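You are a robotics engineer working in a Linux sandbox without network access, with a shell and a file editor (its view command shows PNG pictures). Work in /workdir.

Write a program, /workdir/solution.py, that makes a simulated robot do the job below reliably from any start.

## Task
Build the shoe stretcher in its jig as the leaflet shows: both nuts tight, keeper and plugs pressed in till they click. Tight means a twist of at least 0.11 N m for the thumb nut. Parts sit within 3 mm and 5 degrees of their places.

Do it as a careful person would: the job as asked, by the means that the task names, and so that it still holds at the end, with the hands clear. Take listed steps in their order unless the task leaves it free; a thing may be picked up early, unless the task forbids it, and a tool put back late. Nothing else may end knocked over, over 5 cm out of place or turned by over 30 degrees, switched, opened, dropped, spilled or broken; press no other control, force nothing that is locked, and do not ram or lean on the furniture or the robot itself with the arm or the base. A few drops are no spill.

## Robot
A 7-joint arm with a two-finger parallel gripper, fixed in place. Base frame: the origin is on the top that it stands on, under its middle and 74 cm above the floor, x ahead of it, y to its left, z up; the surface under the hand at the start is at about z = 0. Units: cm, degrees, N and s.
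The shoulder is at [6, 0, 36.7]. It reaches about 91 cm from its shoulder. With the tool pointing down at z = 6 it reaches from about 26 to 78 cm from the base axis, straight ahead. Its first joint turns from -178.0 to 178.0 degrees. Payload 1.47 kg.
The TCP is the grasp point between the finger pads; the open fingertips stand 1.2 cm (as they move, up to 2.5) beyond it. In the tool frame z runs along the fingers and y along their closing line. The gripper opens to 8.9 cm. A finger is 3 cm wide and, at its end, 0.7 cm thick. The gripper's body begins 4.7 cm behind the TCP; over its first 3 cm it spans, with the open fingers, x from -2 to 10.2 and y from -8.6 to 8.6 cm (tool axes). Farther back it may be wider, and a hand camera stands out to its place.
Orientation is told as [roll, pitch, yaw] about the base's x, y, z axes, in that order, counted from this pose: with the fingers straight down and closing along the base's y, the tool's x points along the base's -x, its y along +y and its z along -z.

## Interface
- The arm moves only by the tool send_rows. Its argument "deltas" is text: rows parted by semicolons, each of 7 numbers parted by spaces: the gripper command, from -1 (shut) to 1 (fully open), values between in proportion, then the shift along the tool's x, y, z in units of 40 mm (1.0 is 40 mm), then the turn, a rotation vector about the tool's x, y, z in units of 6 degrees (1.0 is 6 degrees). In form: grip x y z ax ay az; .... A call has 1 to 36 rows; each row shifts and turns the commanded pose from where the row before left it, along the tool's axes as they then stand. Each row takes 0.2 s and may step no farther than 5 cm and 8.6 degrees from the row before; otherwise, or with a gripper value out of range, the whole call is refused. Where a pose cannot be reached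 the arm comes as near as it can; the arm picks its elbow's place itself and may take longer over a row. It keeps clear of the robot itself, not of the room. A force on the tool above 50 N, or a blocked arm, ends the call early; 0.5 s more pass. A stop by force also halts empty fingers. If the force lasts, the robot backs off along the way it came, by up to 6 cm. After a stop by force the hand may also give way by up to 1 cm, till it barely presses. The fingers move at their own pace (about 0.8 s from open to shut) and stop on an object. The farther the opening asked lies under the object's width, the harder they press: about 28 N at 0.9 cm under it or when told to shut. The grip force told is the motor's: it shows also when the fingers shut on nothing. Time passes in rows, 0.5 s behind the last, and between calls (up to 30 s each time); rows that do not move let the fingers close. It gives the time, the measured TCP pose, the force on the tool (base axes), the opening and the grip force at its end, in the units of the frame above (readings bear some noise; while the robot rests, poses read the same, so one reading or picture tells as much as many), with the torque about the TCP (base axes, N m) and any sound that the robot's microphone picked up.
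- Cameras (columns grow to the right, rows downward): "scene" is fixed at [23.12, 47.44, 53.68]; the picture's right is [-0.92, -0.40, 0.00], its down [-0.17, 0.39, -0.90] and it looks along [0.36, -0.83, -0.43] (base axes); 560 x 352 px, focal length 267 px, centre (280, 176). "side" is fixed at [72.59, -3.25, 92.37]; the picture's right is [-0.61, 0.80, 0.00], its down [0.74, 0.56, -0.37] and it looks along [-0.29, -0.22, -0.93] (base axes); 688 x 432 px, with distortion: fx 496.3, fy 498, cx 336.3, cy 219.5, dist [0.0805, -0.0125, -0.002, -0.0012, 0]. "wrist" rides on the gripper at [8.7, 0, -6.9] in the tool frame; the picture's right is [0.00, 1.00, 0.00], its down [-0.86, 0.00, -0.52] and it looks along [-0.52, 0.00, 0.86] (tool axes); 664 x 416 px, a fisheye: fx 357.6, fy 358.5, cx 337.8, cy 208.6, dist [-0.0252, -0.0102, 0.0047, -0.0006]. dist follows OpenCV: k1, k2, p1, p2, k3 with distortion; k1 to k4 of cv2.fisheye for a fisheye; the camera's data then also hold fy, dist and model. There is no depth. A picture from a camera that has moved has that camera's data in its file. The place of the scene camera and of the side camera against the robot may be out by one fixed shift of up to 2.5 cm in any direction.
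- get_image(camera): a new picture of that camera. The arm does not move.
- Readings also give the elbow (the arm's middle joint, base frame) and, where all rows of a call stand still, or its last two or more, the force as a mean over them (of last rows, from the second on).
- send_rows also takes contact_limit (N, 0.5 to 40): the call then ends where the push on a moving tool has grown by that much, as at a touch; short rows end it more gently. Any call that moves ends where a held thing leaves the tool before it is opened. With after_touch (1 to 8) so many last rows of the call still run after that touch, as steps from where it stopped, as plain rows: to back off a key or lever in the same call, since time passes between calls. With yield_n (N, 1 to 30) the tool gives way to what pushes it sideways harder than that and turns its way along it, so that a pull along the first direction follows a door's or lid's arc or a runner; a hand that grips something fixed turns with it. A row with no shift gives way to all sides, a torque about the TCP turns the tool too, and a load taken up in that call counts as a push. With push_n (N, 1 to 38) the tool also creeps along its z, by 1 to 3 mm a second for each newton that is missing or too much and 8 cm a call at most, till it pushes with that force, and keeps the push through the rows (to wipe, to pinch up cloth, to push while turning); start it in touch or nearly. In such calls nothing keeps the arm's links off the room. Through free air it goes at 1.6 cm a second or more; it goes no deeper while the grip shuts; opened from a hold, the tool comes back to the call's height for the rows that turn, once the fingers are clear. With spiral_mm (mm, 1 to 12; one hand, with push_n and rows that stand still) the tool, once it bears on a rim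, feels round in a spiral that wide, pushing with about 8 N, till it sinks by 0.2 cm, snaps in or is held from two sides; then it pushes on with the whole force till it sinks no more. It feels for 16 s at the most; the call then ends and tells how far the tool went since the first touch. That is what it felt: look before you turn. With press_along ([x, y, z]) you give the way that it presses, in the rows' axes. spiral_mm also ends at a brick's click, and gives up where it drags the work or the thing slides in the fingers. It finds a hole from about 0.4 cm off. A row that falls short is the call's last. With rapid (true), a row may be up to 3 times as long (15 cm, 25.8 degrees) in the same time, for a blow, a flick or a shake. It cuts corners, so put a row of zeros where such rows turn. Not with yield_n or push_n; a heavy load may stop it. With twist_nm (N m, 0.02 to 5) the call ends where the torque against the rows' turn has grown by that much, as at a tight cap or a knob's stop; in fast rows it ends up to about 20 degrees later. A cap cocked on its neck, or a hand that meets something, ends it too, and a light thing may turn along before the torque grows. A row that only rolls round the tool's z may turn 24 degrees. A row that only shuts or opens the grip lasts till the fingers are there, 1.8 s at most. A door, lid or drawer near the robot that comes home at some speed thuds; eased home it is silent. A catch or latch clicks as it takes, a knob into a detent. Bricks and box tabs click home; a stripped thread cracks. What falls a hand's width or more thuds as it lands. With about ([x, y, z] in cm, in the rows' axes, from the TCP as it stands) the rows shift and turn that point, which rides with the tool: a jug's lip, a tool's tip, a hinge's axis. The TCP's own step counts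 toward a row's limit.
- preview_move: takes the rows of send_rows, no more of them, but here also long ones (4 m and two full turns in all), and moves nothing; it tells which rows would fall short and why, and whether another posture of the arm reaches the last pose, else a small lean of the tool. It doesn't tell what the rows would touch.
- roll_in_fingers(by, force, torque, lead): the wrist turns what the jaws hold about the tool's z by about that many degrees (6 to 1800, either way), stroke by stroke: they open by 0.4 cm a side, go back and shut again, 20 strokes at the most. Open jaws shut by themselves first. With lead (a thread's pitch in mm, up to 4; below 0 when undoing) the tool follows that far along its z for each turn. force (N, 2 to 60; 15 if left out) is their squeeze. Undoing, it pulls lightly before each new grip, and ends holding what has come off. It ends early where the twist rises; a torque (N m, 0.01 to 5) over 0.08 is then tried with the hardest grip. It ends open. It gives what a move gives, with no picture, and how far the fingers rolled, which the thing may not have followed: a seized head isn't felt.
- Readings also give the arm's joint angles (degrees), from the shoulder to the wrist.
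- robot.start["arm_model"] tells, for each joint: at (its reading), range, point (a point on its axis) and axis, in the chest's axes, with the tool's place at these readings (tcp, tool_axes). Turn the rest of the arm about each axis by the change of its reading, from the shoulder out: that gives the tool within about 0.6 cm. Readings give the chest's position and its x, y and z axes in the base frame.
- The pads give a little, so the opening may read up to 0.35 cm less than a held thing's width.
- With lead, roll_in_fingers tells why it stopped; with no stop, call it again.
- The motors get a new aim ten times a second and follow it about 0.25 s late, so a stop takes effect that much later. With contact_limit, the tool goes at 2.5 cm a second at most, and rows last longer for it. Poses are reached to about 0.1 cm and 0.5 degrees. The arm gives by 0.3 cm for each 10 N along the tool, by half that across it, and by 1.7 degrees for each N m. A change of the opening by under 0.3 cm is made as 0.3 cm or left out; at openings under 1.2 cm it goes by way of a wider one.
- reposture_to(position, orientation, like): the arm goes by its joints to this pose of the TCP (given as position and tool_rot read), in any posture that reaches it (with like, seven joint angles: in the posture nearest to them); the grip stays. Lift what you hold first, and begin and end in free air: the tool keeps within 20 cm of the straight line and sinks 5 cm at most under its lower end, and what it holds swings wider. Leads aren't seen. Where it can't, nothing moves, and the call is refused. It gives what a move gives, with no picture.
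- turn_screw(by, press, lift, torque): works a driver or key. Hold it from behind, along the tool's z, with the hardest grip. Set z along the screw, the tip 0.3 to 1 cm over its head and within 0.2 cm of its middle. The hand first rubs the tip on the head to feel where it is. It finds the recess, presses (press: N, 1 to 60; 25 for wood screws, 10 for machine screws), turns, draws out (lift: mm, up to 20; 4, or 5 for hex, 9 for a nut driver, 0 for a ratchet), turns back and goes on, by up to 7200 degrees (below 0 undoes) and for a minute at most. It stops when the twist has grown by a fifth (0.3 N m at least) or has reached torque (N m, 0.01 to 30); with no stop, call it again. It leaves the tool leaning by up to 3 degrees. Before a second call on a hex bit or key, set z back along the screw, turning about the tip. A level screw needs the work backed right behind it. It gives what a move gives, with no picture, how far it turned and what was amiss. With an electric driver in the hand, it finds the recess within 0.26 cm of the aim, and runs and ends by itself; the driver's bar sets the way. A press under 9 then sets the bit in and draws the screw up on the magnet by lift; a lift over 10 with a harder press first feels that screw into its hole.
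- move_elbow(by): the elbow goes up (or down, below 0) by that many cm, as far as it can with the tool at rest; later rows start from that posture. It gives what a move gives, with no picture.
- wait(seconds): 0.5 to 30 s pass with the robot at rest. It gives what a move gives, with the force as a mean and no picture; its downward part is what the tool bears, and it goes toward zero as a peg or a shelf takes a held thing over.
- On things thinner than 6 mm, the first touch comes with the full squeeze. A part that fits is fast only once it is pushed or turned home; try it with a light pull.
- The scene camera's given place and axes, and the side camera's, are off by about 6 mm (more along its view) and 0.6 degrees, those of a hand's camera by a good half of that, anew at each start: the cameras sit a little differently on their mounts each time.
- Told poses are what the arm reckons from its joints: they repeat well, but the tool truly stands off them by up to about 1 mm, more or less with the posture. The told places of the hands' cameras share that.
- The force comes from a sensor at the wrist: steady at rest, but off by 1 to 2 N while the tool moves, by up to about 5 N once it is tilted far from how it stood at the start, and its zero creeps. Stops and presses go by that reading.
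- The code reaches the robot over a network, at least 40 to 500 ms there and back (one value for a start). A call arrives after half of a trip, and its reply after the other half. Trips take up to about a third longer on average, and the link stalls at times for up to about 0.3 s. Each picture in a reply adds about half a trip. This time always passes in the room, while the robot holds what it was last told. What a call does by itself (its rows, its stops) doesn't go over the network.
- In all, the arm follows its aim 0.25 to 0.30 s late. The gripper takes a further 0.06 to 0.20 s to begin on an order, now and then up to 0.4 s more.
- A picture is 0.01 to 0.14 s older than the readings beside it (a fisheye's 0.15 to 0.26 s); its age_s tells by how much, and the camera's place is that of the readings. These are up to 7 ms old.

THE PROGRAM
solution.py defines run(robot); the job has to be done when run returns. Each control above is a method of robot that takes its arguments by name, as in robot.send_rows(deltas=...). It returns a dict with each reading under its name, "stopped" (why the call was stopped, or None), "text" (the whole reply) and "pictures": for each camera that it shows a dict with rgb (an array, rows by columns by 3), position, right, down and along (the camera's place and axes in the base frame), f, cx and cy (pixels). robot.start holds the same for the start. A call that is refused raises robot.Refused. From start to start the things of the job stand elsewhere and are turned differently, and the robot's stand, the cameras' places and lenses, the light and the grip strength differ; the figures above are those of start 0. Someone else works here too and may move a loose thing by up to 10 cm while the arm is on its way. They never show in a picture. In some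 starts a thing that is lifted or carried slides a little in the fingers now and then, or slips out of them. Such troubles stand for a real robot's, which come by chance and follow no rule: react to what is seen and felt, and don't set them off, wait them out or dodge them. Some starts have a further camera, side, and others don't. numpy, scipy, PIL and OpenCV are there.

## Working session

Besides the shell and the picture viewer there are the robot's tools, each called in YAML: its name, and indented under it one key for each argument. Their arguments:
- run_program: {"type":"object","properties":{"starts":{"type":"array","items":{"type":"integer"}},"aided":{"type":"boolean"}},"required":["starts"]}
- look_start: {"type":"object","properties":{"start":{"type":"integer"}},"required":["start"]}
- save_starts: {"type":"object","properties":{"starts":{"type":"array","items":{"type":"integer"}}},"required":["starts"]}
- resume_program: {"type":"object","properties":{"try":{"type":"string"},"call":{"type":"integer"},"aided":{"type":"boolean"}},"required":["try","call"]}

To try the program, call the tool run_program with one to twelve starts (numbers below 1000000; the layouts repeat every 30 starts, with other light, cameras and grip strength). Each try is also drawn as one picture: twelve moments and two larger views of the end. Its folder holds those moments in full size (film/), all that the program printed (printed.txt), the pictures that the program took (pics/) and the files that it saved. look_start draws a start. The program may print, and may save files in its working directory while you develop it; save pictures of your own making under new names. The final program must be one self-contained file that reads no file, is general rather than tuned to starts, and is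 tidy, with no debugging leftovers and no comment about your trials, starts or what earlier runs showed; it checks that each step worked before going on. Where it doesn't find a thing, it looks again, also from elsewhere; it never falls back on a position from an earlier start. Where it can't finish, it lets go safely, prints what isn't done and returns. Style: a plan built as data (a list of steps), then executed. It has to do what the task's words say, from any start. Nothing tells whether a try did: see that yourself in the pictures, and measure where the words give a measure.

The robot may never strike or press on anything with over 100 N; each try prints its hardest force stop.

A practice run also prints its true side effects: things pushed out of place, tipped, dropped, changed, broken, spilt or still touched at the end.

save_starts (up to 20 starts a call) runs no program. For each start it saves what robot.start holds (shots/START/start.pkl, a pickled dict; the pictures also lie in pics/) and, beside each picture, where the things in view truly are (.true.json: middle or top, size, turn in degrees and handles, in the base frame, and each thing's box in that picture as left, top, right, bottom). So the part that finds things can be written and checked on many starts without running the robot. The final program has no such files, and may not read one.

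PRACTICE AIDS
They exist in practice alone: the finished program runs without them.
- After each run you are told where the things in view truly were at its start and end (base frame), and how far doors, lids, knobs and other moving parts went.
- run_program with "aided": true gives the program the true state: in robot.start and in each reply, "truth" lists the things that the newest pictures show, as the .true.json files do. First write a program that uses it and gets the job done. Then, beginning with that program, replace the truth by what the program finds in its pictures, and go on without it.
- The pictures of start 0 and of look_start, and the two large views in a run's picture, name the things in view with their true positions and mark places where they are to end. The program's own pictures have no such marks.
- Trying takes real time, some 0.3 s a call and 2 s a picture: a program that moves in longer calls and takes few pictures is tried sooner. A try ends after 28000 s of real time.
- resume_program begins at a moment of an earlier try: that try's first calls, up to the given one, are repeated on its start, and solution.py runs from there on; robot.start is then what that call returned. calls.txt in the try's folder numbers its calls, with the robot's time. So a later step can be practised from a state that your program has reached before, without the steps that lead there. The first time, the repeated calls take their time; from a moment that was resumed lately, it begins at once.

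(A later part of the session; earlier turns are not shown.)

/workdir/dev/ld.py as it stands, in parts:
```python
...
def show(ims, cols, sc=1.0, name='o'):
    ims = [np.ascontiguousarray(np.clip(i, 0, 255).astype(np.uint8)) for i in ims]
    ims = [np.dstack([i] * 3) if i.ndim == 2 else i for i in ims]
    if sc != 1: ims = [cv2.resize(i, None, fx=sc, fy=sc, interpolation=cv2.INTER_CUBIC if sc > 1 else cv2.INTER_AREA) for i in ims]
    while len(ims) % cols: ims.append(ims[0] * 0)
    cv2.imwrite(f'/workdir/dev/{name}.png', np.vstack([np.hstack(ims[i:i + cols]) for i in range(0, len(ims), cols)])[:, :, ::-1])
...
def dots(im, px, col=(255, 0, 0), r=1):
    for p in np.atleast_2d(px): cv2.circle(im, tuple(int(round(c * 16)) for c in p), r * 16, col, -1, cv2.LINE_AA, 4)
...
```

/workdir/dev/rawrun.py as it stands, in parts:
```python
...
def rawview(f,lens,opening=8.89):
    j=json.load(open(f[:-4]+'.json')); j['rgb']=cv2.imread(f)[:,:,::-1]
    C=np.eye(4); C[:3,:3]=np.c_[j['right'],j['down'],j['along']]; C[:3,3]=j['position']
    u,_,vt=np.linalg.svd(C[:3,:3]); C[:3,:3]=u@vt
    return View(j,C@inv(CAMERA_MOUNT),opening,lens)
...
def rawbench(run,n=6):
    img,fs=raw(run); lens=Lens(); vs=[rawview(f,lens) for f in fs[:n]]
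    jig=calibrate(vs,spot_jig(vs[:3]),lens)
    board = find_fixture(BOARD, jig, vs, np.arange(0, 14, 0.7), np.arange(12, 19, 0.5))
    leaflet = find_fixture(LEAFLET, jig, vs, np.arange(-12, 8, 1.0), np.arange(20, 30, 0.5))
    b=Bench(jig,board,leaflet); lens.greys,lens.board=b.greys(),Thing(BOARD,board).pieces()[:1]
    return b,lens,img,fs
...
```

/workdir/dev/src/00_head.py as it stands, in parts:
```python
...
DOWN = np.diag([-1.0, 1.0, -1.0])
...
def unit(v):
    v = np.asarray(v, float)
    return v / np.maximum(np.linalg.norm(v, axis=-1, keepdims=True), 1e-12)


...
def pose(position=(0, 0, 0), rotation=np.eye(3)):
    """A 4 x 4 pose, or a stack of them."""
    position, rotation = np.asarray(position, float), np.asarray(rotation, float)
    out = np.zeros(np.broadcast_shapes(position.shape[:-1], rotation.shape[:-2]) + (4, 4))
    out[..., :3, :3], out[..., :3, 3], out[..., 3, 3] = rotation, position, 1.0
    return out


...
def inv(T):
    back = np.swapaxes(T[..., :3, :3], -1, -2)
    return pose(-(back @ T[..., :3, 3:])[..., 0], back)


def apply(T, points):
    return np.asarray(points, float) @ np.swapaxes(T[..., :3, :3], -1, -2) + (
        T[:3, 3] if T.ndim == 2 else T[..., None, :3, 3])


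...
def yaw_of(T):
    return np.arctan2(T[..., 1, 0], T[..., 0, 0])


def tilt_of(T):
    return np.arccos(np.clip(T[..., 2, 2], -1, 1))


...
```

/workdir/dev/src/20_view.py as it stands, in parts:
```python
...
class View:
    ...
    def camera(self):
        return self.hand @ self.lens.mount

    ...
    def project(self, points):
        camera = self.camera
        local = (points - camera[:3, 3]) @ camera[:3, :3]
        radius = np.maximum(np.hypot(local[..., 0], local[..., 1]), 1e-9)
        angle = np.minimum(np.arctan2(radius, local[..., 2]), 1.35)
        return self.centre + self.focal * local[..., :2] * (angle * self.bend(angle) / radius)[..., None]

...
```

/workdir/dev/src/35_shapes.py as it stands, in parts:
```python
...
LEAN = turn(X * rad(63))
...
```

View /workdir/dev/o.png

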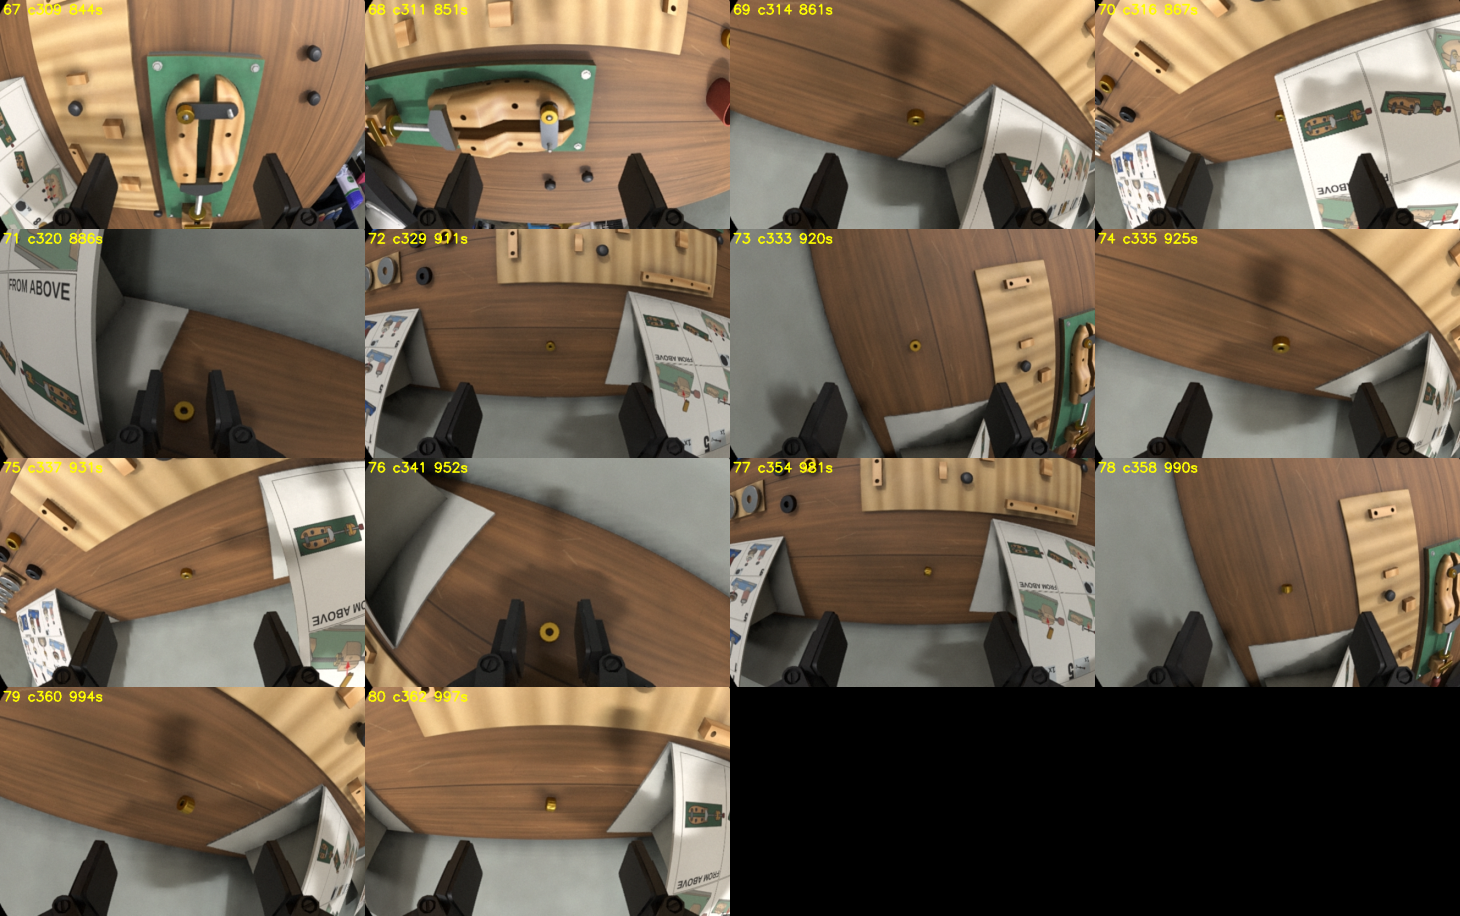

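```bash
cd /workdir/dev; cat src/50_hand.py src/60_grasp.py
```

```text
# ---------------------------------------------------------------- moving the hand

GIVE = 0.03  # cm for each N along the tool


class Hand:
    """Moves the hand by rows and keeps track of where it is."""

    def __init__(self, robot):
        self.robot, self.chain = robot, Chain(robot.start)
        self.lens = Lens()
        self.asked, self.load, self.gripped, self.clicked = FULL_OPENING, np.zeros((0, 3)), 0.0, False
        self.bumps = []
        self.note(robot.start)
        self.aim, self.unloaded = self.pose, self.force

    def note(self, reply):
        self.reply = reply
        self.pose = pose(reply['position'], Rotation.from_euler('xyz', reply['tool_rot'], degrees=True).as_matrix() @ DOWN)
        self.joints, self.opening = rad(reply['joint angles']), reply['width']
        self.force = np.array(reply['ft_force'], float)
        self.clicked |= any(sound in str(reply.get('heard')) for sound in ('snap', 'click'))
        if self.gripped and (self.opening < 0.4 * self.gripped or 'left the tool' in (reply['stopped'] or '')):
            self.load, self.gripped, self.aim = np.zeros((0, 3)), 0.0, self.pose
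            raise Trouble('a part slipped out of the fingers')
        return reply

    def still(self):
        return [2 * self.asked / FULL_OPENING - 1, 0, 0, 0, 0, 0, 0]

    def rows(self, poses, step=4.0, swing=rad(8)):
        rows, last = [], self.aim
        for goal in poses:
            far, angle = gap(last, goal)
            count = max(1, math.ceil(far / step), math.ceil(angle / swing))
            for T in between(last, goal, np.arange(1, count + 1) / count):
                move = inv(last) @ T
                rows.append([self.still()[0], *move[:3, 3] / 4, *turn_of(move[:3, :3]) / rad(6)])
                last = T
        return rows

    def send(self, rows, **options):
        text = '; '.join(' '.join('%.5f' % v for v in row) for row in rows)
        return self.note(self.robot.send_rows(deltas=text, **options))

    def follow(self, poses, step=4.0, swing=rad(8), **options):
        """Goes through the poses in straight lines; tells whether it came to the last one unhindered."""
        rows = self.rows(poses, step, swing)
        for first in range(0, len(rows), 36):
            if self.send(rows[first:first + 36], **options)['stopped']:
                self.aim = self.pose
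                return False
        far, angle = gap(self.pose, poses[-1])
        arrived = far < 0.3 and angle < rad(1.5)
        self.aim = between(poses[-1], self.pose, [0.3])[0] if arrived else self.pose
        return arrived

    def rise(self, height, step=2.0):
        return self.follow([shifted(self.aim, Z * height)], step)

    def touch(self, goal, force=3.0, step=0.25):
        """Creeps toward a pose till it meets something; tells whether it did."""
        self.unloaded, self.clicked = self.force, False
        self.follow([goal], step, contact_limit=force)
        return bool(self.reply['stopped'])

    def feel_round(self):
        """From a touch on a rim, feels for the hole."""
        self.send([self.still()] * 15, push_n=8, spiral_mm=3.5, press_along=[float(v) for v in -self.pose[2, :3]])
        self.aim = self.pose

    def bear_down(self, most, floor):
        """From a touch, pushes straight down in stages till a click, a force or a height; then eases off.

        Gives the force and the position that it came to.
        The arm gives sideways under load, so each stage also takes back the drift and the side force of the last.
        """
        start, back, load = self.pose, np.zeros(2), self.force - self.unloaded
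        self.aim = aim = shifted(self.aim, -Z * GIVE * max(load[2], 0))
        for stage in range(14):
            if self.clicked or load[2] > most - 2 or self.pose[2, 3] < floor or stage and self.reply['stopped']:
                break
            more = min(most - load[2], 5.0 if stage < 2 else 8.0)
            back = back - 0.8 * ((self.pose - start)[:2, 3] - 0.6 * GIVE * load[:2])
            back, aim = back * (1 + more / max(load[2], 8.0)), shifted(aim, -Z * GIVE * more)
            rows, self.aim = self.rows([shifted(aim, np.r_[back, 0])], 0.1), shifted(aim, np.r_[back, 0])
            self.send(rows + [self.still()] * 2)
            load = self.force - self.unloaded
        if self.reply['stopped']:
            self.aim = self.pose
        reached = self.pose[:3, 3]
        self.follow([pose(reached - np.r_[0.3 * (reached[:2] - start[:2, 3]), -0.03], start[:3, :3])], 0.4)
        return load[2], reached

    def roll(self, degrees, torque, lead):
        """Turns what stands between the open jaws; gives how far the fingers rolled and whether the torque was reached."""
        reply = self.note(self.robot.roll_in_fingers(by=degrees, torque=torque, lead=lead))
        self.aim, self.asked = self.pose, self.opening
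        return abs(reply.get('fingers rolled', 0)), 'torque' in (reply['stopped'] or '')

    def unwind(self):
        """Rolls the wrist well back into its range."""
        self.follow([self.aim @ flat(0, 0, 0, np.clip(self.joints[6], -1.5, 1.5) - self.joints[6])], swing=rad(20))

    def set_opening(self, opening):
        self.asked = float(np.clip(opening, 0, FULL_OPENING))
        self.load, self.gripped = np.zeros((0, 3)), 0.0
        self.send([self.still()])

    def look(self):
        picture = self.robot.get_image(camera='wrist')['pictures']['wrist']
        return View(picture, self.pose, self.opening, self.lens)

    def hull(self, poses, q, opening):
        """For each pose and posture: points on the fingers, the load, the hand's body and the arm."""
        return np.concatenate([apply(poses, np.r_[finger_points(opening)[::3], self.load, body_points(opening)]),
                               link_points(self.chain.forward(q)[1]) - Z], 1)

    def rooms(self, poses, q, heights, opening):
        points = self.hull(poses, q, opening)
        return points[..., 2] - heights.at(points, True)

    def clearance(self, poses, q, heights, opening):
        return self.rooms(poses, q, heights, opening).min(1)

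    def exits(self, T, q, heights):
        """Free ways up from a pose, straight or toward the middle of the arm's range, each as (poses, last posture)."""
        out = T[:2, 3] - self.chain.shoulder[:2]
        radius = np.linalg.norm(out)
        slide = np.r_[unit(out) * (max(38 - radius, 8) if radius < 52 else min(66 - radius, -8)), 0]
        shifts = [(slide, slide + Z * lift) for lift in (4, 13, 28)]
        if not under_plate(apply(T, self.load)):
            shifts += [(0 * Z, Z * lift) for lift in (0, 4, 8, 13, 20, 28, 36)]
            shifts += [(Z * first, Z * lift + slide) for first, lift in ((0, 4), (2, 6), (4, 8), (8, 13), (4, 20), (8, 30))]
        ways = [[T, shifted(T, first), shifted(T, last)] for first, last in shifts]
        fine = np.concatenate([between(a, b, np.linspace(0.2, 1, 5)) for way in ways for a, b in zip(way, way[1:])])
        postures, free = self.chain.solve(fine, q, 16)
        at_first = self.rooms(T[None], q[None], heights, self.opening)
        rooms = self.rooms(fine, postures, heights, self.opening)
        free &= (rooms > np.minimum(at_first - 0.01, 0.8)).all(1) | (np.linalg.norm((fine - T)[:, :2, 3], axis=1) < 0.01)
        return [(way[1:], last) for way, last, ok in zip(ways, postures[9::10], free.reshape(-1, 10).all(1)) if ok]

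    def route(self, goal, q_goal, heights):
        """Poses that lead up, over whatever is in the way, and down to the goal; None if there are none."""
        q_now = self.chain.solve(self.aim[None], self.joints * (1, 1, 0, 1, 1, 1, 1))[0][0]
        starts = self.exits(self.aim, q_now, heights) or [([self.aim], q_now)]
        ends = self.exits(goal, q_goal, heights)
        pairs = sorted(((a, b) for a in starts for b in ends),
                       key=lambda p: gap(self.aim, p[0][0][-1])[0] + gap(goal, p[1][0][-1])[0] + max(p[0][0][-1][2, 3], p[1][0][-1][2, 3]))
        for (up, qa), (down, qb) in pairs:
            q = np.r_[[qa], joint_line(qa, qb, rad(7))]
            over = self.chain.forward(q)[0]
            if (self.clearance(over, q, heights, self.opening).min() > 2.0
                    and all(np.linalg.norm(over[:, :3, 3] - bump, axis=1).min() > 6 for bump in self.bumps)):
                way = [self.aim] + up + list(over[1:-1]) + down[::-1] + [goal]
                return [b for a, b in zip(way, way[1:]) if max(gap(a, b)) > 1e-3]
        return None

    def detour(self, goal, q_goal, heights):
        """Poses of a way to the goal that is found by trying postures at random; None if none is found.

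        A point of the robot that is close to something at either end may stay as close while it is near that end.
        """
        chain = self.chain
        poses = np.array([self.aim, goal])
        ends = chain.solve(poses, np.array([self.joints, q_goal]))[0]
        at_ends = self.hull(poses, ends, self.opening)

        def free(q):
            poses = chain.forward(q)[0]
            points, ok = self.hull(poses, q, self.opening), poses[:, 2, 2] < 0
            for wide, need in ((True, 2.0), (False, 0.5)):
                for end in at_ends:
                    as_at_end = np.minimum(need, end[:, 2] - heights.at(end, wide) - 0.1)
                    need = np.where(np.linalg.norm(points - end, axis=2) < 6, as_at_end, need)
                ok &= (points[..., 2] - heights.at(points, wide) > need).all(1)
            return ok & [all(np.linalg.norm(T[:3, 3] - bump) > 6 for bump in self.bumps) for T in poses]

        way = joint_way(ends, free)
        return way if way is None else list(chain.forward(way)[0]) + [goal]

    def travel(self, goal, q_goal, heights, opening=None):
        """Goes to a pose through free air; an empty hand may be given an opening on the way."""
        self.straighten(heights, rad(45 if self.gripped else 28))
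        if opening is not None and abs(opening - self.asked) > 0.05:
            self.set_opening(opening)
        for _ in range(3):
            way = self.route(goal, q_goal, heights)
            if way is None:
                way = self.detour(goal, q_goal, heights)
            if way is None:
                raise Trouble('no free way for the hand')
            way = [self.aim] + way
            wary = any(np.linalg.norm(T[:3, 3] - bump) < 25 for T in way for bump in self.bumps)
            if len(way) == 1 or self.follow(way[1:], 3.0, rad(6), **{'contact_limit': 12} if wary else {}):
                return
            if self.reply['stopped']:
                self.bumps.append(self.pose[:3, 3])
                passed = np.argmin([sum(gap(self.pose, a)) + sum(gap(self.pose, b)) - sum(gap(a, b)) for a, b in zip(way, way[1:])])
                self.follow(way[passed::-1], 2.0, rad(6))
                raise Trouble('the hand has met something on its way')
            self.rise(5.0)
            self.unwind()
            self.straighten(heights, 0.0)
        raise Trouble('the hand does not come to its place')

    def straighten(self, heights, astray):
        """Takes an arm that has gone astray by this angle out into free air, and there back to the elbow-up posture."""
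        q, reached = (answer[0] for answer in self.chain.solve(self.aim[None]))
        if not reached:
            q = self.chain.solve(self.aim[None], self.joints * (1, 1, 0, 1, 1, 1, 1))[0][0]
        if abs(q - self.joints).max() < astray:
            return
        for way, last in sorted(self.exits(self.aim, q, heights), key=lambda out: gap(self.aim, out[0][-1])[0]):
            if last[1] > rad(-8) and self.clearance(way[-1][None], last[None], heights, self.opening)[0] > 7 and self.follow(way):
                with suppress(self.robot.Refused):
                    self.note(self.robot.reposture_to(position=self.reply['position'], orientation=self.reply['tool_rot'],
                                                      like=[float(a) for a in np.degrees(last)]))
                    self.aim = self.pose
                return

    def camera_poses(self, target, distance, slants, headings):
        """Tool poses from which the camera looks at the target, for each slant from the vertical and each heading."""
        slant, heading = (v.ravel() for v in np.meshgrid(slants, headings))
        axes = hand_axes(heading, rad(31.1) - slant)
        eye = target - distance * axes @ CAMERA_MOUNT[:3, 2]
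        return pose(eye - axes @ CAMERA_MOUNT[:3, 3], axes)


# ---------------------------------------------------------------- choosing a grasp

SLIDES = (0, -0.6, 0.6, -1.15, 1.15)
STEEPEST = rad(71)
TABLE_CORNER = (-50, -35)  # in the jig's frame
HEADINGS = rad(np.arange(0, 360, 15))
NUDGE_WAYS = np.r_[HEADINGS, rad([end + bias for end in (0, 180) for bias in (-2.5, -1.5, -0.7, 0.7, 1.5, 2.5)])]
# The play of each open finger, the margin kept round the fingers, and what such a grasp costs.
PLAYS = ((0.7, 0.1, 0.0), (0.4, 0.1, 0.4), (0.24, 0.1, 1.0), (0.16, 0.1, 2.0), (1.3, 0.1, 2.5), (0.5, -0.03, 3.0), (0.2, -0.03, 4.0))


@dataclass
class Grasp:
    """The tool's poses, postures and openings where it takes a thing and where it lets go."""
    cost: float
    grip: Grip
    pick: np.ndarray
    q_pick: np.ndarray
    opening: float
    put: np.ndarray
    q_put: np.ndarray
    release: float
    drop: float


def pinches(grip, up):
    """Tool poses that take a grip, in the frame of a thing in which `up` is the vertical; and a cost for each."""
    if grip.around is None:
        closings = np.array([grip.across, -grip.across])
    else:
        level = np.cross(grip.around, up)
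        first = unit(level) if np.linalg.norm(level) > 0.03 else Y
        closings = turn(rad(np.arange(0, 360, 15))[:, None] * grip.around) @ first
    closings = closings[abs(closings @ up) < 0.55]
    y = np.repeat(closings, 72, 0)
    pitch = np.tile(rad(np.arange(0, 360, 5)), len(closings))[:, None]
    down = unit(y * y[:, 2:] - Z + 1e-6 * np.cross(y, X))
    z = np.cos(pitch) * down + np.sin(pitch) * np.cross(y, down)
    axes = np.stack([np.cross(y, z), y, z], -1)[z @ up < -0.3]
    offsets = np.array([(slide, 0, depth - tip_depth(grip.width)) for depth in grip.depths for slide in SLIDES])
    costs = np.array([1.2 * abs(slide) + 1.5 * abs(depth - grip.depths[0]) + 12 * max(0.1 - depth, 0) + grip.rough
                      for depth in grip.depths for slide in SLIDES])
    tools = pose(np.array(grip.centre) + offsets @ np.swapaxes(axes, 1, 2), axes[:, None])
    return tools.reshape(-1, 4, 4), np.tile(costs, len(axes))


def lean_cost(ups):
    """From the vertical in the tool's frame: grows as the tool leans, and faster as its closing line leaves the level."""
    return (np.arccos(np.clip(-ups[..., 2], -1, 1)) / rad(40)) ** 2 + (ups[..., 1] / 0.3) ** 2


def level_costs(poses, holds, width, lean):
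    """For each hold: its least lean cost at one of a thing's poses; infinite if it leans too far or dips into the table."""
    rows = np.unique(poses[:, 2].round(3), axis=0)[:, None, None] @ holds
    tips = np.c_[box((-1.5, 1.5), (-width / 2 - 0.7, width / 2 + 0.7), [tip_depth(width)]), np.ones(4)]
    free = ((rows[:, :, 0] @ tips.T).min(-1) > 0.12) & (rows[:, :, 0, 2] < -np.cos(lean))
    return np.where(free, lean_cost(rows[:, :, 0]), np.inf).min(0)


def widest_play(tools, grip, open_heights, shut_heights):
    """For each tool pose: the widest opening at which the fingers are free, and its cost, infinite if there is none."""
    openings, costs = np.zeros(len(tools)), np.full(len(tools), np.inf)
    left = np.flatnonzero(shut_heights.room(apply(tools, finger_points(grip.width + 0.5, grip.width + 0.4, -0.03))) > 0)
    for play, margin, cost in PLAYS:
        opening = max(grip.width + 2 * play, 1.3)
        wide, closing = (apply(tools[left], finger_points(opening, to, margin)) for to in (None, grip.width + 0.4 - 3 * margin))
        free = np.minimum(open_heights.room(wide), shut_heights.room(closing)) > margin + 0.03
        openings[left[free]], costs[left[free]] = opening, cost
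        left = left[~free]
    return openings, costs


def arm_cost(chain, tools, width, heights):
    """For each tool pose: the posture, and its cost, infinite where the arm can't take it or meets something."""
    q, reached = chain.solve(tools)
    reached &= chain.solve(shifted(tools, Z * 6.0), q, 8)[1]
    room = np.minimum(heights.room(apply(tools, body_points(width + 1.0)), True),
                      heights.room(link_points(chain.forward(q)[1]), True) - 0.5)
    costs = np.maximum(2 - room, 0) + 2 * np.maximum(abs(q[:, 6]) - rad(140), 0) + 8 * np.maximum(q[:, 3] - rad(155), 0)
    return q, np.where(reached & (room > 0.4), costs, np.inf)


def choose_grasp(chain, heights, thing, goals, rough=False, drop=0.0, lean=STEEPEST, via=()):
    """The best grasp that takes a thing to one of the goal poses, among `heights` that leave the thing out; or None.

    The hand may let go `drop` above the goal and lean by up to `lean` there; it has to be free for the motions `via` from there.
    """
    best, whole = None, heights.plus(thing.pieces())
    for grip in (grip for grip in thing.shape.grips if rough or not grip.rough):
        holds, costs = pinches(grip, thing.pose[2, :3])
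        costs = (costs + 0.6 * level_costs(thing.pose[None], holds, grip.width, STEEPEST)
                 + (0.6 if rough else 2.0) * level_costs(goals, holds, grip.width, lean))
        order, rest = np.argsort(costs)[:np.isfinite(costs).sum()], heights.plus(thing.pieces(grip.pieces))
        for first in range(0, len(order), 150):
            batch = order[first:first + 150]
            if best and costs[batch[0]] > best.cost:
                break
            picks = thing.pose @ holds[batch]
            openings, total = widest_play(picks, grip, whole, rest)
            free = np.flatnonzero(np.isfinite(total))
            if not len(free):
                continue
            q, strain = arm_cost(chain, picks[free], grip.width, whole)
            total = total[free] + costs[batch[free]] + strain
            for k in np.argsort(total):
                if total[k] < (best.cost if best else np.inf):
                    puts = goals @ holds[batch[free[k]]]
                    leaning = lean_cost(puts[:, 2])
                    puts = puts[leaning < leaning.min() + 0.3]
                    releases, extra = widest_play(shifted(puts, Z * drop), grip, heights, heights)
                    fit_in = np.flatnonzero(np.isfinite(extra))
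                    if not len(fit_in):
                        continue
                    q_put, strain = arm_cost(chain, puts[fit_in], grip.width, heights)
                    strain += sum(arm_cost(chain, motion @ puts[fit_in], grip.width, heights)[1] for motion in via)
                    extra = 0.5 * extra[fit_in] + strain + 0.05 * abs(q_put - q[k]).sum(1)
                    m = extra.argmin()
                    if total[k] + extra[m] < (best.cost if best else np.inf):
                        best = Grasp(total[k] + extra[m], grip, picks[free[k]], q[k], openings[free[k]],
                                     puts[fit_in[m]], q_put[m], releases[fit_in[m]], drop)
    return best


def choose_push(chain, heights, point, along):
    """The pose and posture in which the shut fingertips press down on a point, lying along a line if they can; or None."""
    yaw, pitch, roll = (v.ravel() for v in np.meshgrid(HEADINGS, rad([0, -15, 15, -30, 30]), rad([0, -12, 12, -24, 24])))
    axes = hand_axes(yaw, pitch, roll)
    tips = np.c_[1.5 * np.sign(-axes[:, 2, 0].round(3)), 0.7 * np.sign(-axes[:, 2, 1].round(3)), np.full(len(yaw), tip_depth(0))]
    tools = pose(point - (axes @ tips[..., None])[..., 0], axes)
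    q, costs = arm_cost(chain, tools, 0.0, heights)
    costs += 3 * abs(pitch) + 2 * abs(roll) + 0.3 * abs(axes[:, :, 1] @ along) + 0.1 * abs(q[:, 6])
    costs[heights.room(apply(tools, finger_points(0))) < 0.15] = np.inf
    return (tools[costs.argmin()], q[costs.argmin()]) if np.isfinite(costs.min()) else None


def choose_nudge(chain, heights, thing, ahead):
    """How the shut fingertips can slide a hemmed-in small thing into the open: tool pose, posture and shift; or None."""
    body = thing.middle + 0.7 * (apply(thing.pose, thing.shape.points) - thing.middle)
    floor, top = np.percentile(apply(thing.pose, thing.shape.points)[:, 2], (0, 100))
    fingers = finger_points(0, margin=0.05)

    def hemmed(point):
        around = point * (1, 1, 0) + np.r_[ring(1.8, floor + 0.4), ring(2.8, floor + 0.4), ring(5.5, floor + 8)]
        return (around[:, 2] < heights.at(around)).mean()

    pushes = [(3 * hemmed(thing.middle + length * way) + 0.03 * length, length, way)
              for way in turn((ahead + NUDGE_WAYS)[:, None] * Z)[:, :, 0] for length in (3, 5, 8, 12, 16, 20, 25, 32)
              if heights.room(np.concatenate([body + s * way for s in np.arange(0.5, length + 1, 0.5)])) > 0]
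    for cost, length, way in sorted(pushes, key=lambda push: push[0]):
        if cost - 0.03 * length > 3 * hemmed(thing.middle) - 0.4:
            continue
        yaw, pitch, roll = (v.ravel() for v in np.meshgrid(math.atan2(way[1], way[0]) + HEADINGS[::6],
                                                           rad([0, -20, 20, -40, 40]), rad([0, -15, 15, -30, 30, -45, 45])))
        axes = hand_axes(yaw, pitch, roll)
        points = fingers @ np.swapaxes(axes, 1, 2)
        rise = points[..., 2] - points[..., 2].min(1, keepdims=True)
        tips = (points * (rise < 0.6)[..., None]).sum(1) / (rise < 0.6).sum(1)[:, None]
        front = np.where(rise < 2.0, (points - tips[:, None]) @ way, 0).max(1)
        behind = ((thing.middle - body) @ way).max() / 0.7 + 0.4
        tools = pose((thing.middle - tips - (front + behind)[:, None] * way) * (1, 1, 0)
                     + Z * (floor + 0.25 - points[..., 2].min(1, keepdims=True)), axes)
        costs = abs(pitch) + abs(roll) + 0.3 * abs(axes[:, :, 0] @ way)
        offsets = box([0], (0, -0.3, 0.3, -0.6, 0.6), (0, 0.2 * min(top - floor, 1.5))) @ np.array([way, np.cross(Z, way), Z])
        tools = shifted(tools, offsets[:, None]).reshape(-1, 4, 4)
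        shift, costs = (length + 0.4) * way, (costs + np.linalg.norm(offsets, axis=1)[:, None]).ravel()
        for share in np.linspace(0, 1, 2 * length):
            free = heights.room(apply(shifted(tools, share * shift), fingers)) > 0.1
            tools, costs = tools[free], costs[free]
        for share in (1, 0.75, 0.5, 0.25, 0) if len(tools) else ():
            q, strain = arm_cost(chain, shifted(tools, share * shift), -1.0, heights)
            costs += strain / 5
        if np.isfinite(costs).any():
            return tools[costs.argmin()], q[costs.argmin()], shift
    return None


def equivalents(shape, T):
    """All poses in which a shape fills the same place as at T."""
    spins = [flat(0, 0, 0, yaw) for yaw in rad(np.arange(0, 360, 15))] if shape.round else [np.eye(4)]
    return np.array([T @ spin @ flip for spin in spins for flip in shape.alike])


def nearest_like(shape, seat, T):
    """Of the poses in which a shape fills the seat, the one that is turned least from T."""
    poses = [seat @ flip for flip in shape.alike]
    if shape.round:
        poses = [P @ flat(0, 0, 0, yaw_of(inv(P) @ T)) for P in poses]
    return min(poses, key=lambda P: gap(P, T)[1])


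def resting(shape, attitude, yaws):
    """Poses in which a shape rests on the plane z = 0 with its centre over the origin."""
    rotations = turn(yaws[:, None] * Z) @ attitude
    return pose(-(rotations @ shape.centre) * (1, 1, 0) - Z * (shape.points @ attitude[2]).min(), rotations)


def lay_bys(bench, thing, attitude, shoulder):
    """Poses on free stretches of the table, within easy reach, where a thing can wait."""
    heights = bench.heights(thing)
    heights.add(apply(bench.jig, box((-22, 19), (-8, 8), [1])))
    room = Heights(cells=cv2.distanceTransform(np.uint8(heights.cells < 0.05), cv2.DIST_L2, 5) * Heights.CELL)
    edge = thing.shape.size + 3
    spots = box(np.arange(TABLE_CORNER[0] + edge, 42, 2.0), np.arange(TABLE_CORNER[1] + edge, 20, 2.0), [0])
    spots, to_edge = apply(bench.jig, spots), (spots[:, :2] - TABLE_CORNER).min(1)
    radius = np.linalg.norm((spots - shoulder)[:, :2], axis=1)
    usual = (0.12 * np.maximum(abs(radius - 50) - 6, 0) + 0.2 * np.maximum(22 - to_edge, 0)
             + 0.02 * np.linalg.norm(spots - thing.middle, axis=1))
    goals = []
    for T in resting(thing.shape, attitude, rad(np.arange(0, 360, 30))):
        free = room.at(spots[:, None] + apply(T, thing.shape.points[::3])).min(1)
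        costs = np.where((free > 2.0) & (radius > 30) & (radius < 68), usual + 0.35 * np.maximum(7 - free, 0), np.inf)
        order = np.argsort(costs)[:60]
        goals += [shifted(T, spots[k]) for k in order[thinned(spots[order], 6.0)[:3]] if np.isfinite(costs[k])]
    return np.array([like for goal in goals for like in equivalents(thing.shape, goal)])
```

```bash
cd /workdir/dev; cat debug.py | head -80; ./sm 036 | cut -c1-220 | head -40
```

```text
# ================================================================ DEV ONLY
import pickle, time, traceback, functools, os
np.set_printoptions(precision=2, suppress=True, linewidth=200)
LOG = open('log.txt', 'w'); DATA = dict(views=[], events=[]); STATE = dict(b=None, calls=0, depth=0, t0=time.process_time())
def log(*a): print('  ' * STATE['depth'] + ' '.join(str(x) for x in a), file=LOG, flush=True)
def show_pose(T):
    b = STATE['b'].scout.bench
    P = T if b is None else inv(b.jig) @ T
    return '%s y%.1f t%.1f' % (P[:3, 3], np.degrees(yaw_of(P)), np.degrees(tilt_of(P)))
def brief(x):
    if isinstance(x, np.ndarray): return show_pose(x) if x.shape == (4, 4) else str(x) if x.size < 8 else 'arr%s' % (x.shape,)
    if isinstance(x, Thing): return '<%s %s s%.2f>' % (x.shape.name, show_pose(x.pose), x.score)
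    if isinstance(x, (Shape, Step)): return x.name
    if isinstance(x, View): return 'v%d' % x.index
    if isinstance(x, Grasp): return '<grasp c%.2f w%.1f open %.1f/%.1f lean %.0f/%.0f q%s>' % (x.cost, x.grip.width, x.opening, x.release, 180 - np.degrees(tilt_of(x.pick)), 180 - np.degrees(tilt_of(x.put)), np.degrees(x.q_pick).round())
    if isinstance(x, (list, tuple)): return '(' + ', '.join(brief(v) for v in x) + ')'
    if isinstance(x, (float, np.floating)): return '%.2f' % x
    if isinstance(x, (str, int, bool, type(None), np.bool_)): return str(x)
    return ''
def traced(owner, name, dump=False):
    f = owner[name] if isinstance(owner, dict) else getattr(owner, name)
    @functools.wraps(f)
    def g(*a, **k):
        name == 'choose_grasp' or log('>', name, *[brief(x) if not isinstance(x, (Grasp, np.ndarray)) else '' for x in a], '[call %d, t %.0f]' % (STATE['calls'], STATE['b'].hand.reply['clock']))
        if dump:
            b = STATE['b'].bench
            DATA['events'].append(dict(name=name, view=len(DATA['views']), things=[(t.shape.name, t.shape is TOES[-1], t.pose.copy(), t.fitted, t in a) for t in b.things], jig=b.jig, board=b.board, leaflet=b.leaflet))
        STATE['depth'] += 1
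        try: r = f(*a, **k)
        except Trouble as e: log('TROUBLE', e); raise
        finally: STATE['depth'] -= 1
        if name in ('inspect', 'choose_grasp', 'screw', 'press'): log('<', name, brief(r), *[brief(x) + truth_of(x) for x in a if isinstance(x, Thing) and name == 'inspect'])
        return r
    owner.__setitem__(name, g) if isinstance(owner, dict) else setattr(owner, name, g)
def truth_of(t):
    if not STATE.get('truth'): return ''
    c = apply(t.pose, (t.shape.points.min(0) + t.shape.points.max(0)) / 2)
    u = min(STATE['truth'], key=lambda u: np.linalg.norm(c - u['centre']))
    return ' TRUE %s d%s dyaw %.1f tilt %s' % (u['name'], c - u['centre'], np.degrees(wrap(yaw_of(t.pose) - rad(u['yaw']))), u['tilt'])
_look = Hand.look
def look(self):
    v = _look(self); v.index = len(DATA['views']); d = STATE['last']; STATE['truth'] = d.get('truth')
    p = dict(d['pictures']['wrist']); p['rgb'] = cv2.imencode('.png', np.uint8(p['rgb']))[1]
    DATA['views'].append(dict(tag='', pic=p, hand=v.hand, opening=v.opening, truth=d.get('truth'), joints=self.joints))
    log('view', v.index, 'q', np.degrees(self.joints).round())
    return v
Hand.look = look
_fit = fit
def fit(shape, T, views, *a, **k):
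    r = _fit(shape, T, views, *a, **k)
    import sys
    if sys._getframe(1).f_code.co_name not in ('find_small', 'find_by_holes', 'find_spindle', 'fit_spindle', 'levelled', '<listcomp>'):
        log('fit', shape.name, brief(views), 'moved', apply(r[0], shape.centre) - apply(T, shape.centre), np.degrees(turn_of(r[0][:3, :3] @ T[:3, :3].T)), 'agreed %.2f' % r[1], '->', show_pose(r[0]), truth_of(Thing(shape, r[0])).replace(' TRUE ', 'T ') if sys._getframe(1).f_code.co_name != '<genexpr>' else '')
        DATA['events'].append(dict(name='fit', shape=shape.name, right=shape.name == 'toe half' and shape.centre[1] > 0, views=[v.index for v in views], before=T, after=r[0], by=sys._getframe(1).f_code.co_name))
    return r
class Spy:
    def __init__(self, robot): self.r = robot; self.start = robot.start; self.Refused = robot.Refused
    def __getattr__(self, name):
        def call(**k):
            STATE['calls'] += 1; d = STATE['last'] = getattr(self.r, name)(**k)
            opts = {a: b for a, b in k.items() if a not in ('deltas', 'press_along')}
            extra = [key for key in d if key not in ('position', 'tool_rot', 'ft_force', 'wrist_torque', 'width', 'finger_force', 'joint angles', 'elbow', 'clock', 'stopped', 'text', 'pictures', 'truth', 'chest position', 'chest axes', 'mean force', 'stops so far') and 'joints allow' not in key and 'stopped in' not in key]
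            if name != 'get_image' and (opts or d.get('stopped') or extra):
                log('#%d' % STATE['calls'], name, opts if name != 'reposture_to' else '', 'p%s q%s F%s M%s w%.2f' % (d['position'], np.int32(d['joint angles']), d['ft_force'], d['wrist_torque'], d['width']), (d['stopped'] or '').replace("the force on the tool changed by as much as was asked; the commanded pose now lies on the row's line, as far along as the tool got", 'TOUCH').replace('; the commanded pose is now the measured one', ''), {x: d[x] for x in extra} or '',
                    *[l for l in d['text'].splitlines() if l.split(':')[0] not in d and l.strip() and l != d['stopped'] and 'joints allow' not in l])
            return d
        return call
for n in ('take', 'nudge', 'put_aside', 'recover', 'set_down'): traced(Handler, n)
for n in ('insert', 'press', 'screw', 'check', 'do', 'adopt'): traced(Builder, n)
def after(owner, name, tell):
    f = getattr(owner, name)
    def g(self, *a, **k):
        r = f(self, *a, **k); tell(self, r, *a); return r
    setattr(owner, name, g)
after(Hand, 'touch', lambda h, r, goal, *a: log('touch', r, h.pose[:3, 3] - goal[:3, 3]))
after(Hand, 'feel_round', lambda h, r: log('spiral', h.pose[:3, 3] - STATE['b'].grasp.put[:3, 3]))
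after(Hand, 'bear_down', lambda h, r, most, floor: log('pushed %.0f N clicked %s over floor %.2f' % (r[0], h.clicked, r[1][2] - floor) if most > 20 else 'leaned %.0f N %s' % (r[0], r[1] - STATE['b'].put[:3, 3])))
after(Handler, 'look_in_hand', lambda b, r: log('in hand', truth_of(Thing(b.thing.shape, b.hand.pose @ b.held))))
== 036_start103
Ltoe#15: ASIDE(plug t0) !!a part slipped out of the fingers 
Ltoe#36: ASIDE(plug t49) T-0.05 ASIDE(plug t0) T0.01 l0/0 T0.06 | chk [-0.09, 0.03, 0.12] a0.84
Rtoe#95: l10/10 T0.08 | chk [-0.14, 0.05, 0.1] a0.80
heel block#117: l10/10 T-0.04 | chk [-0.08, 0.04, -0.01] a0.98
spindle#141: l1/0 T0.58 SP[0.19, -0.22, -0.25] | chk [0.08, -0.03, -0.01] a0.60
keeper#166: l10/10 T0.28 1N noclick -0.10 PRESS T0.22 12N* | chk [0.06, 0.09, -0.05] a0.91
toe link#200: l10/10 T0.40 | chk [-0.01, -0.12, 0.01] a0.60
Lnut#227: l5/5 T1.00>0.45 r720 r720 r720 r11! r2! | chk [-0.08, -0.04, -0.02] a0.80
Rnut#271: ASIDE(nut t0) T- l0/0 T0.48 r720 r720 r720 r11! r1! | chk [-0.02, -0.0, -0.03] a0.71
LinstepP#331: l0/0 T0.71>0.59 @[0.04, 0.06] 9N* | chk [0.07, 0.06, -0.01] a0.91
RinstepP#363: l0/0 T0.83>0.57 @[-0.02, -0.01] 8N* | chk [0.05, 0.04, -0.03] a0.90
LfrontP#398: l0/0 T0.78>0.63 @[0.1, 0.07] 15N* | chk [0.02, -0.03, -0.01] a0.88
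RfrontP#437: l0/0 T0.75>0.63 @[0.06, 0.0] 16N* | chk [-0.04, -0.06, -0.05] a0.85
end calls 475 views 95 clock 1345 cpu 78
== 036_start105
Ltoe#15: ASIDE(plug t0) T0.05 l0/0 HAND[0.09, 0.03, 0.34] t3 T0.40 SP[0.1, -0.08, 0.03] | chk [-0.02, 0.02, 0.11] a0.64
Rtoe#56: l10/10 !!a part slipped out of the fingers 
Rtoe#82: l10/10 HAND[0.03, 0.01, 0.21] t3 T0.32 SP[0.0, -0.04, -0.09] | chk [0.03, 0.01, 0.13] a0.74
heel block#105: !!the heel block is no longer where it was 
heel block#120: l10/10 T-0.06 | chk [0.04, 0.09, -0.02] a1.00
spindle#144: l10/10 T-0.06 | chk [0.08, 0.07, 0.05] a0.60
keeper#166: l15/15 T0.09 0N noclick -0.29 PRESS T0.19 22N* | chk [0.04, -0.01, -0.11] a0.86
toe link#202: l0/0 T0.36 | chk [0.02, 0.05, -0.1] a0.49
Lnut#230: l0/0 HAND[-0.01, 0.17, -0.2] t0 T0.33 r720 r720 r720 r11! r2! | chk [0.01, 0.05, 0.12] a0.67
Rnut#269: !!a part slipped out of the fingers 
Rnut#288: l0/0 T0.97>0.47 r720 r720 r720 r2! r1! | chk [-0.02, -0.03, -0.02] a0.71
LinstepP#331: l0/0 T0.78>0.58 @[-0.07, 0.02] 12N* | chk [0.05, 0.04, 0.04] a0.90
RinstepP#368: l0/0 HAND[-0.06, 0.14, -0.18] t2 T0.65>0.51 @[0.01, 0.0] 8N* | chk [0.06, 0.05, 0.05] a0.86
LfrontP#403: l0/0 T0.76>0.51 @[0.07, 0.06] 18N* | chk [-0.05, 0.0, 0.16] a0.79
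RfrontP#438: ASIDE(plug t180) !!the fingers missed the plug 
RfrontP#457: ASIDE(plug t180) !!the plug does not lie as it seemed to 
RfrontP#469: ASIDE(plug t171) T0.06 ASIDE(plug t180) T- ASIDE(plug t93) T0.03 l36/15 T0.78>0.53 @[0.03, -0.0] 15N noclick -0.02 PRESS T0.67 11N* | chk [-0.02, -0.06, -0.04] a0.75
end calls 587 views 120 clock 1524 cpu 93
== 036_start106
Ltoe#22: ASIDE(plug t0) T- ASIDE(half t0) NUDGE ASIDE(half t0) T-0.01 ASIDE(half t0) T0.11 l0/0 T0.03 | chk [-0.1, -0.03, -0.06] a0.85
Rtoe#103: l10/10 T0.00 | chk [-0.04, -0.02, -0.03] a0.88
heel block#127: l20/20 T-0.10 | chk [0.0, -0.02, -0.16] a1.00
spindle#149: l0/1 HAND[0.12, -0.2, -0.47] t1 T0.60 SP[-0.19, -0.07, -0.19] | chk [0.02, -0.01, -0.07] a0.64
keeper#173: gone(keeper) l0/0 T-0.01 23N* | chk [-0.02, -0.14, -0.24] a0.91
```

```bash
cd /workdir/dev; cat > t_x.py <<'E'
from rawrun import *
b,lens,img,fs=rawbench('035_start103'); print('leaflet',b.leaflet[:3,3],np.degrees(yaw_of(b.leaflet)),'jig',b.jig[:3,3],np.degrees(yaw_of(b.jig)))
ims=[]
for k in (69,70,71,72,73,76):
    v=rawview(fs[k],lens,3.1 if k in(71,76) else 8.89); im=np.ascontiguousarray(np.uint8(np.clip(v.rgb*1.2,0,255)))
    for x in (-21,21):
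        P=apply(b.leaflet,np.r_[np.c_[np.full(30,x),np.linspace(0,29.7,30),np.zeros(30)]@LEAN.T,np.c_[np.full(30,x),np.linspace(0,20,30),np.zeros(30)]]); ok=unit(P-v.eye)@v.camera[:3,2]>.3
        dots(im,v.project(P[ok])) if ok.any() else 0
    ims.append(im); print(k,v.hand[:3,3],np.degrees(tilt_of(v.hand@pose(rotation=DOWN))),'in leaflet frame',(inv(b.leaflet)@v.hand)[:3].round(2).tolist())
show(ims,3,.7)
E
OMP_NUM_THREADS=1 timeout 300 python t_x.py
```

```text
leaflet [28.639 49.666  0.001] 1.4141728619318854 jig [34.023 24.611  0.   ] 0.09688383782990052
69 [55.745 52.741  8.425] 25.934593078832616 in leaflet frame [[0.43, -0.88, -0.21, 27.17], [-0.79, -0.48, 0.38, 2.41], [-0.44, 0.0, -0.9, 8.42]]
70 [46.769 46.233 13.286] 26.150283013264616 in leaflet frame [[-0.47, -0.85, 0.23, 18.04], [-0.77, 0.52, 0.38, -3.88], [-0.44, 0.0, -0.9, 13.28]]
71 [53.832 55.322  5.406] 69.91148990218474 in leaflet frame [[-0.11, 0.95, -0.3, 25.33], [0.33, 0.31, 0.89, 5.03], [0.94, -0.0, -0.34, 5.4]]
72 [52.989 49.96  24.799] 6.0357559242500916 in leaflet frame [[-0.02, -1.0, 0.0, 24.35], [-0.99, 0.02, -0.11, -0.31], [0.11, -0.01, -0.99, 24.8]]
73 [54.205 57.024 20.037] 16.395708428486483 in leaflet frame [[0.92, -0.28, 0.27, 25.74], [-0.27, -0.96, -0.08, 6.73], [0.28, 0.0, -0.96, 20.04]]
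76 [53.745 55.95   5.954] 54.989639297255756 in leaflet frame [[-0.24, 0.91, -0.34, 25.25], [0.52, 0.42, 0.74, 5.66], [0.82, 0.0, -0.57, 5.95]]
```

View /workdir/dev/o.png

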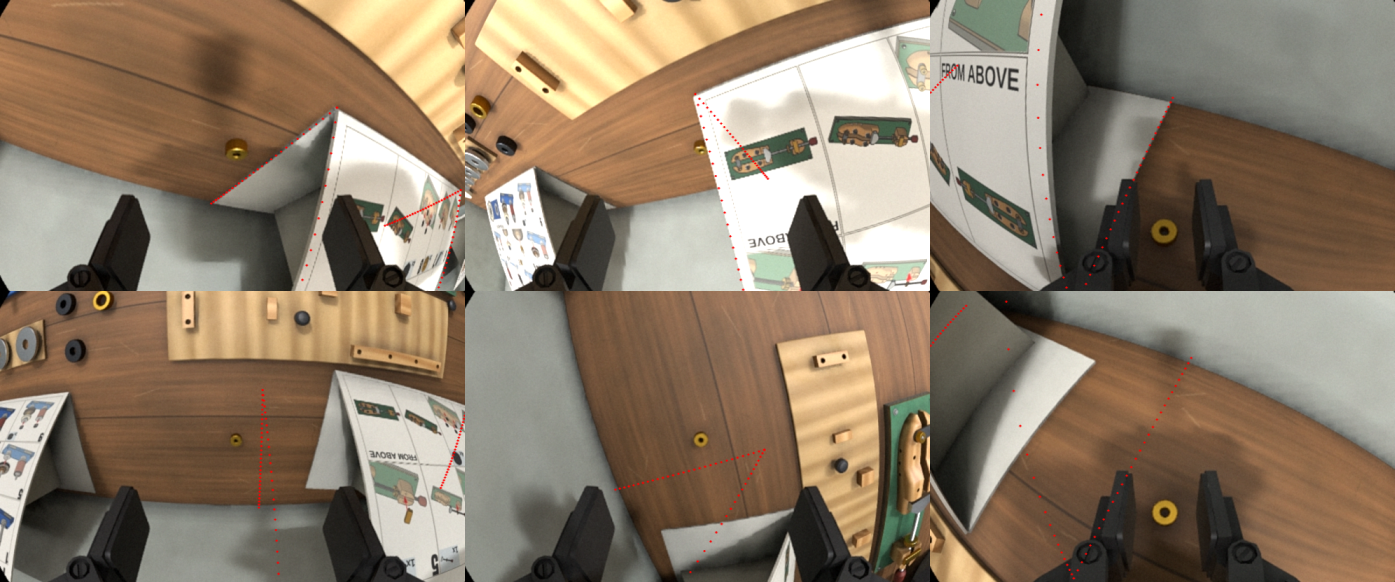

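```bash
cd /workdir; awk '/do right nut/,/> insert right nut/' runs/036_start103/log.txt | cut -c1-260 | head -50; cat dev/src/10_arm.py
```

```text
# ---------------------------------------------------------------- the arm

FULL_OPENING = 8.89
PLATE = ((-13.7, 13.9), (-13.0, 21.7), (7.3, 10.1))
CAMERA_MOUNT = pose((8.65, 0, -6.87), [[0, -0.8563, -0.5165], [1, 0, 0], [0, -0.5165, 0.8563]])


def tip_depth(opening):
    """How far the fingertips stand beyond the TCP at an opening."""
    swing = np.arcsin(0.6448 - (FULL_OPENING - opening) / 11.0)
    return 5.5 * np.cos(swing) - 3.0


class Chain:
    """The arm's kinematics, for many postures at a time."""

    def __init__(self, start):
        model = start['arm_model']
        chest = np.array(start['chest position'], float)
        self.rest = rad(model['at'])
        self.low, self.high = rad(model['range']).T
        self.points = np.array(model['point']) + chest
        self.axes = unit(model['axis'])
        self.tool = pose(np.array(model['tcp']) + chest, turn(turn_of(np.array(model['tool_axes']).T)))
        self.shoulder = self.points[0]
        self.cross = np.array([np.cross(np.eye(3), a) for a in self.axes])

    def forward(self, q):
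        """Tool poses, and the joints' points and axes."""
        R, t = np.broadcast_to(np.eye(3), (len(q), 3, 3)), np.zeros((len(q), 3))
        points, axes = np.empty((len(q), 7, 3)), np.empty((len(q), 7, 3))
        sin, cos = np.sin(q - self.rest), np.cos(q - self.rest)
        for j, K in enumerate(self.cross):
            points[:, j], axes[:, j] = R @ self.points[j] + t, R @ self.axes[j]
            R = R @ (np.eye(3) + sin[:, j, None, None] * K + (1 - cos[:, j, None, None]) * (K @ K))
            t = points[:, j] - R @ self.points[j]
        return pose(t, R) @ self.tool, points, axes

    def azimuth(self, T):
        return np.arctan2(T[..., 1, 3] - self.shoulder[1], T[..., 0, 3] - self.shoulder[0])

    def solve(self, goals, seed=None, rounds=24):
        """Elbow-up postures for tool poses, and whether each is reached with room to spare in the joints."""
        if seed is None:
            wrist = shifted(goals, -20 * goals[:, :3, 2])
            q = np.tile(rad([0, 20, 0, 120, 0, 45, 0]), (len(goals), 1))
            q[:, 0] = self.azimuth(wrist)
            q[:, 6] = wrap(q[:, 0] - np.arctan2(-goals[:, 0, 1], goals[:, 1, 1]) + np.pi)
        else:
            q = np.array(np.broadcast_to(seed, (len(goals), 7)))
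        damping = np.diag([1, 1, 40, 1, 1, 1, 1]) * 1.5
        for _ in range(rounds):
            T, points, axes = self.forward(q)
            miss = np.c_[goals[:, :3, 3] - T[:, :3, 3], 20 * turn_of(goals[:, :3, :3] @ np.swapaxes(T[:, :3, :3], 1, 2))]
            Jt = np.concatenate([np.cross(axes, T[:, None, :3, 3] - points), 20 * axes], 2)
            pull = (Jt @ miss[..., None])[..., 0]
            pull[:, 2] -= 0.3 * damping[2, 2] * q[:, 2]
            step = np.linalg.solve(Jt @ np.swapaxes(Jt, 1, 2) + damping, pull[..., None])[..., 0]
            q = q + step * np.minimum(1, 0.5 / np.maximum(abs(step).max(1, keepdims=True), 1e-9))
            q[:, 6] = wrap(q[:, 6])
            q[:, :6] = np.clip(q[:, :6], np.maximum(self.low, rad([-175, -116, -175, 30, -175, -95, -175]))[:6], self.high[:6])
        spare = np.minimum(q - self.low, self.high - q)
        return q, (np.linalg.norm(miss, axis=1) < 0.15) & (spare.min(1) > rad(6)) & (q[:, 1] > rad(-18))
```

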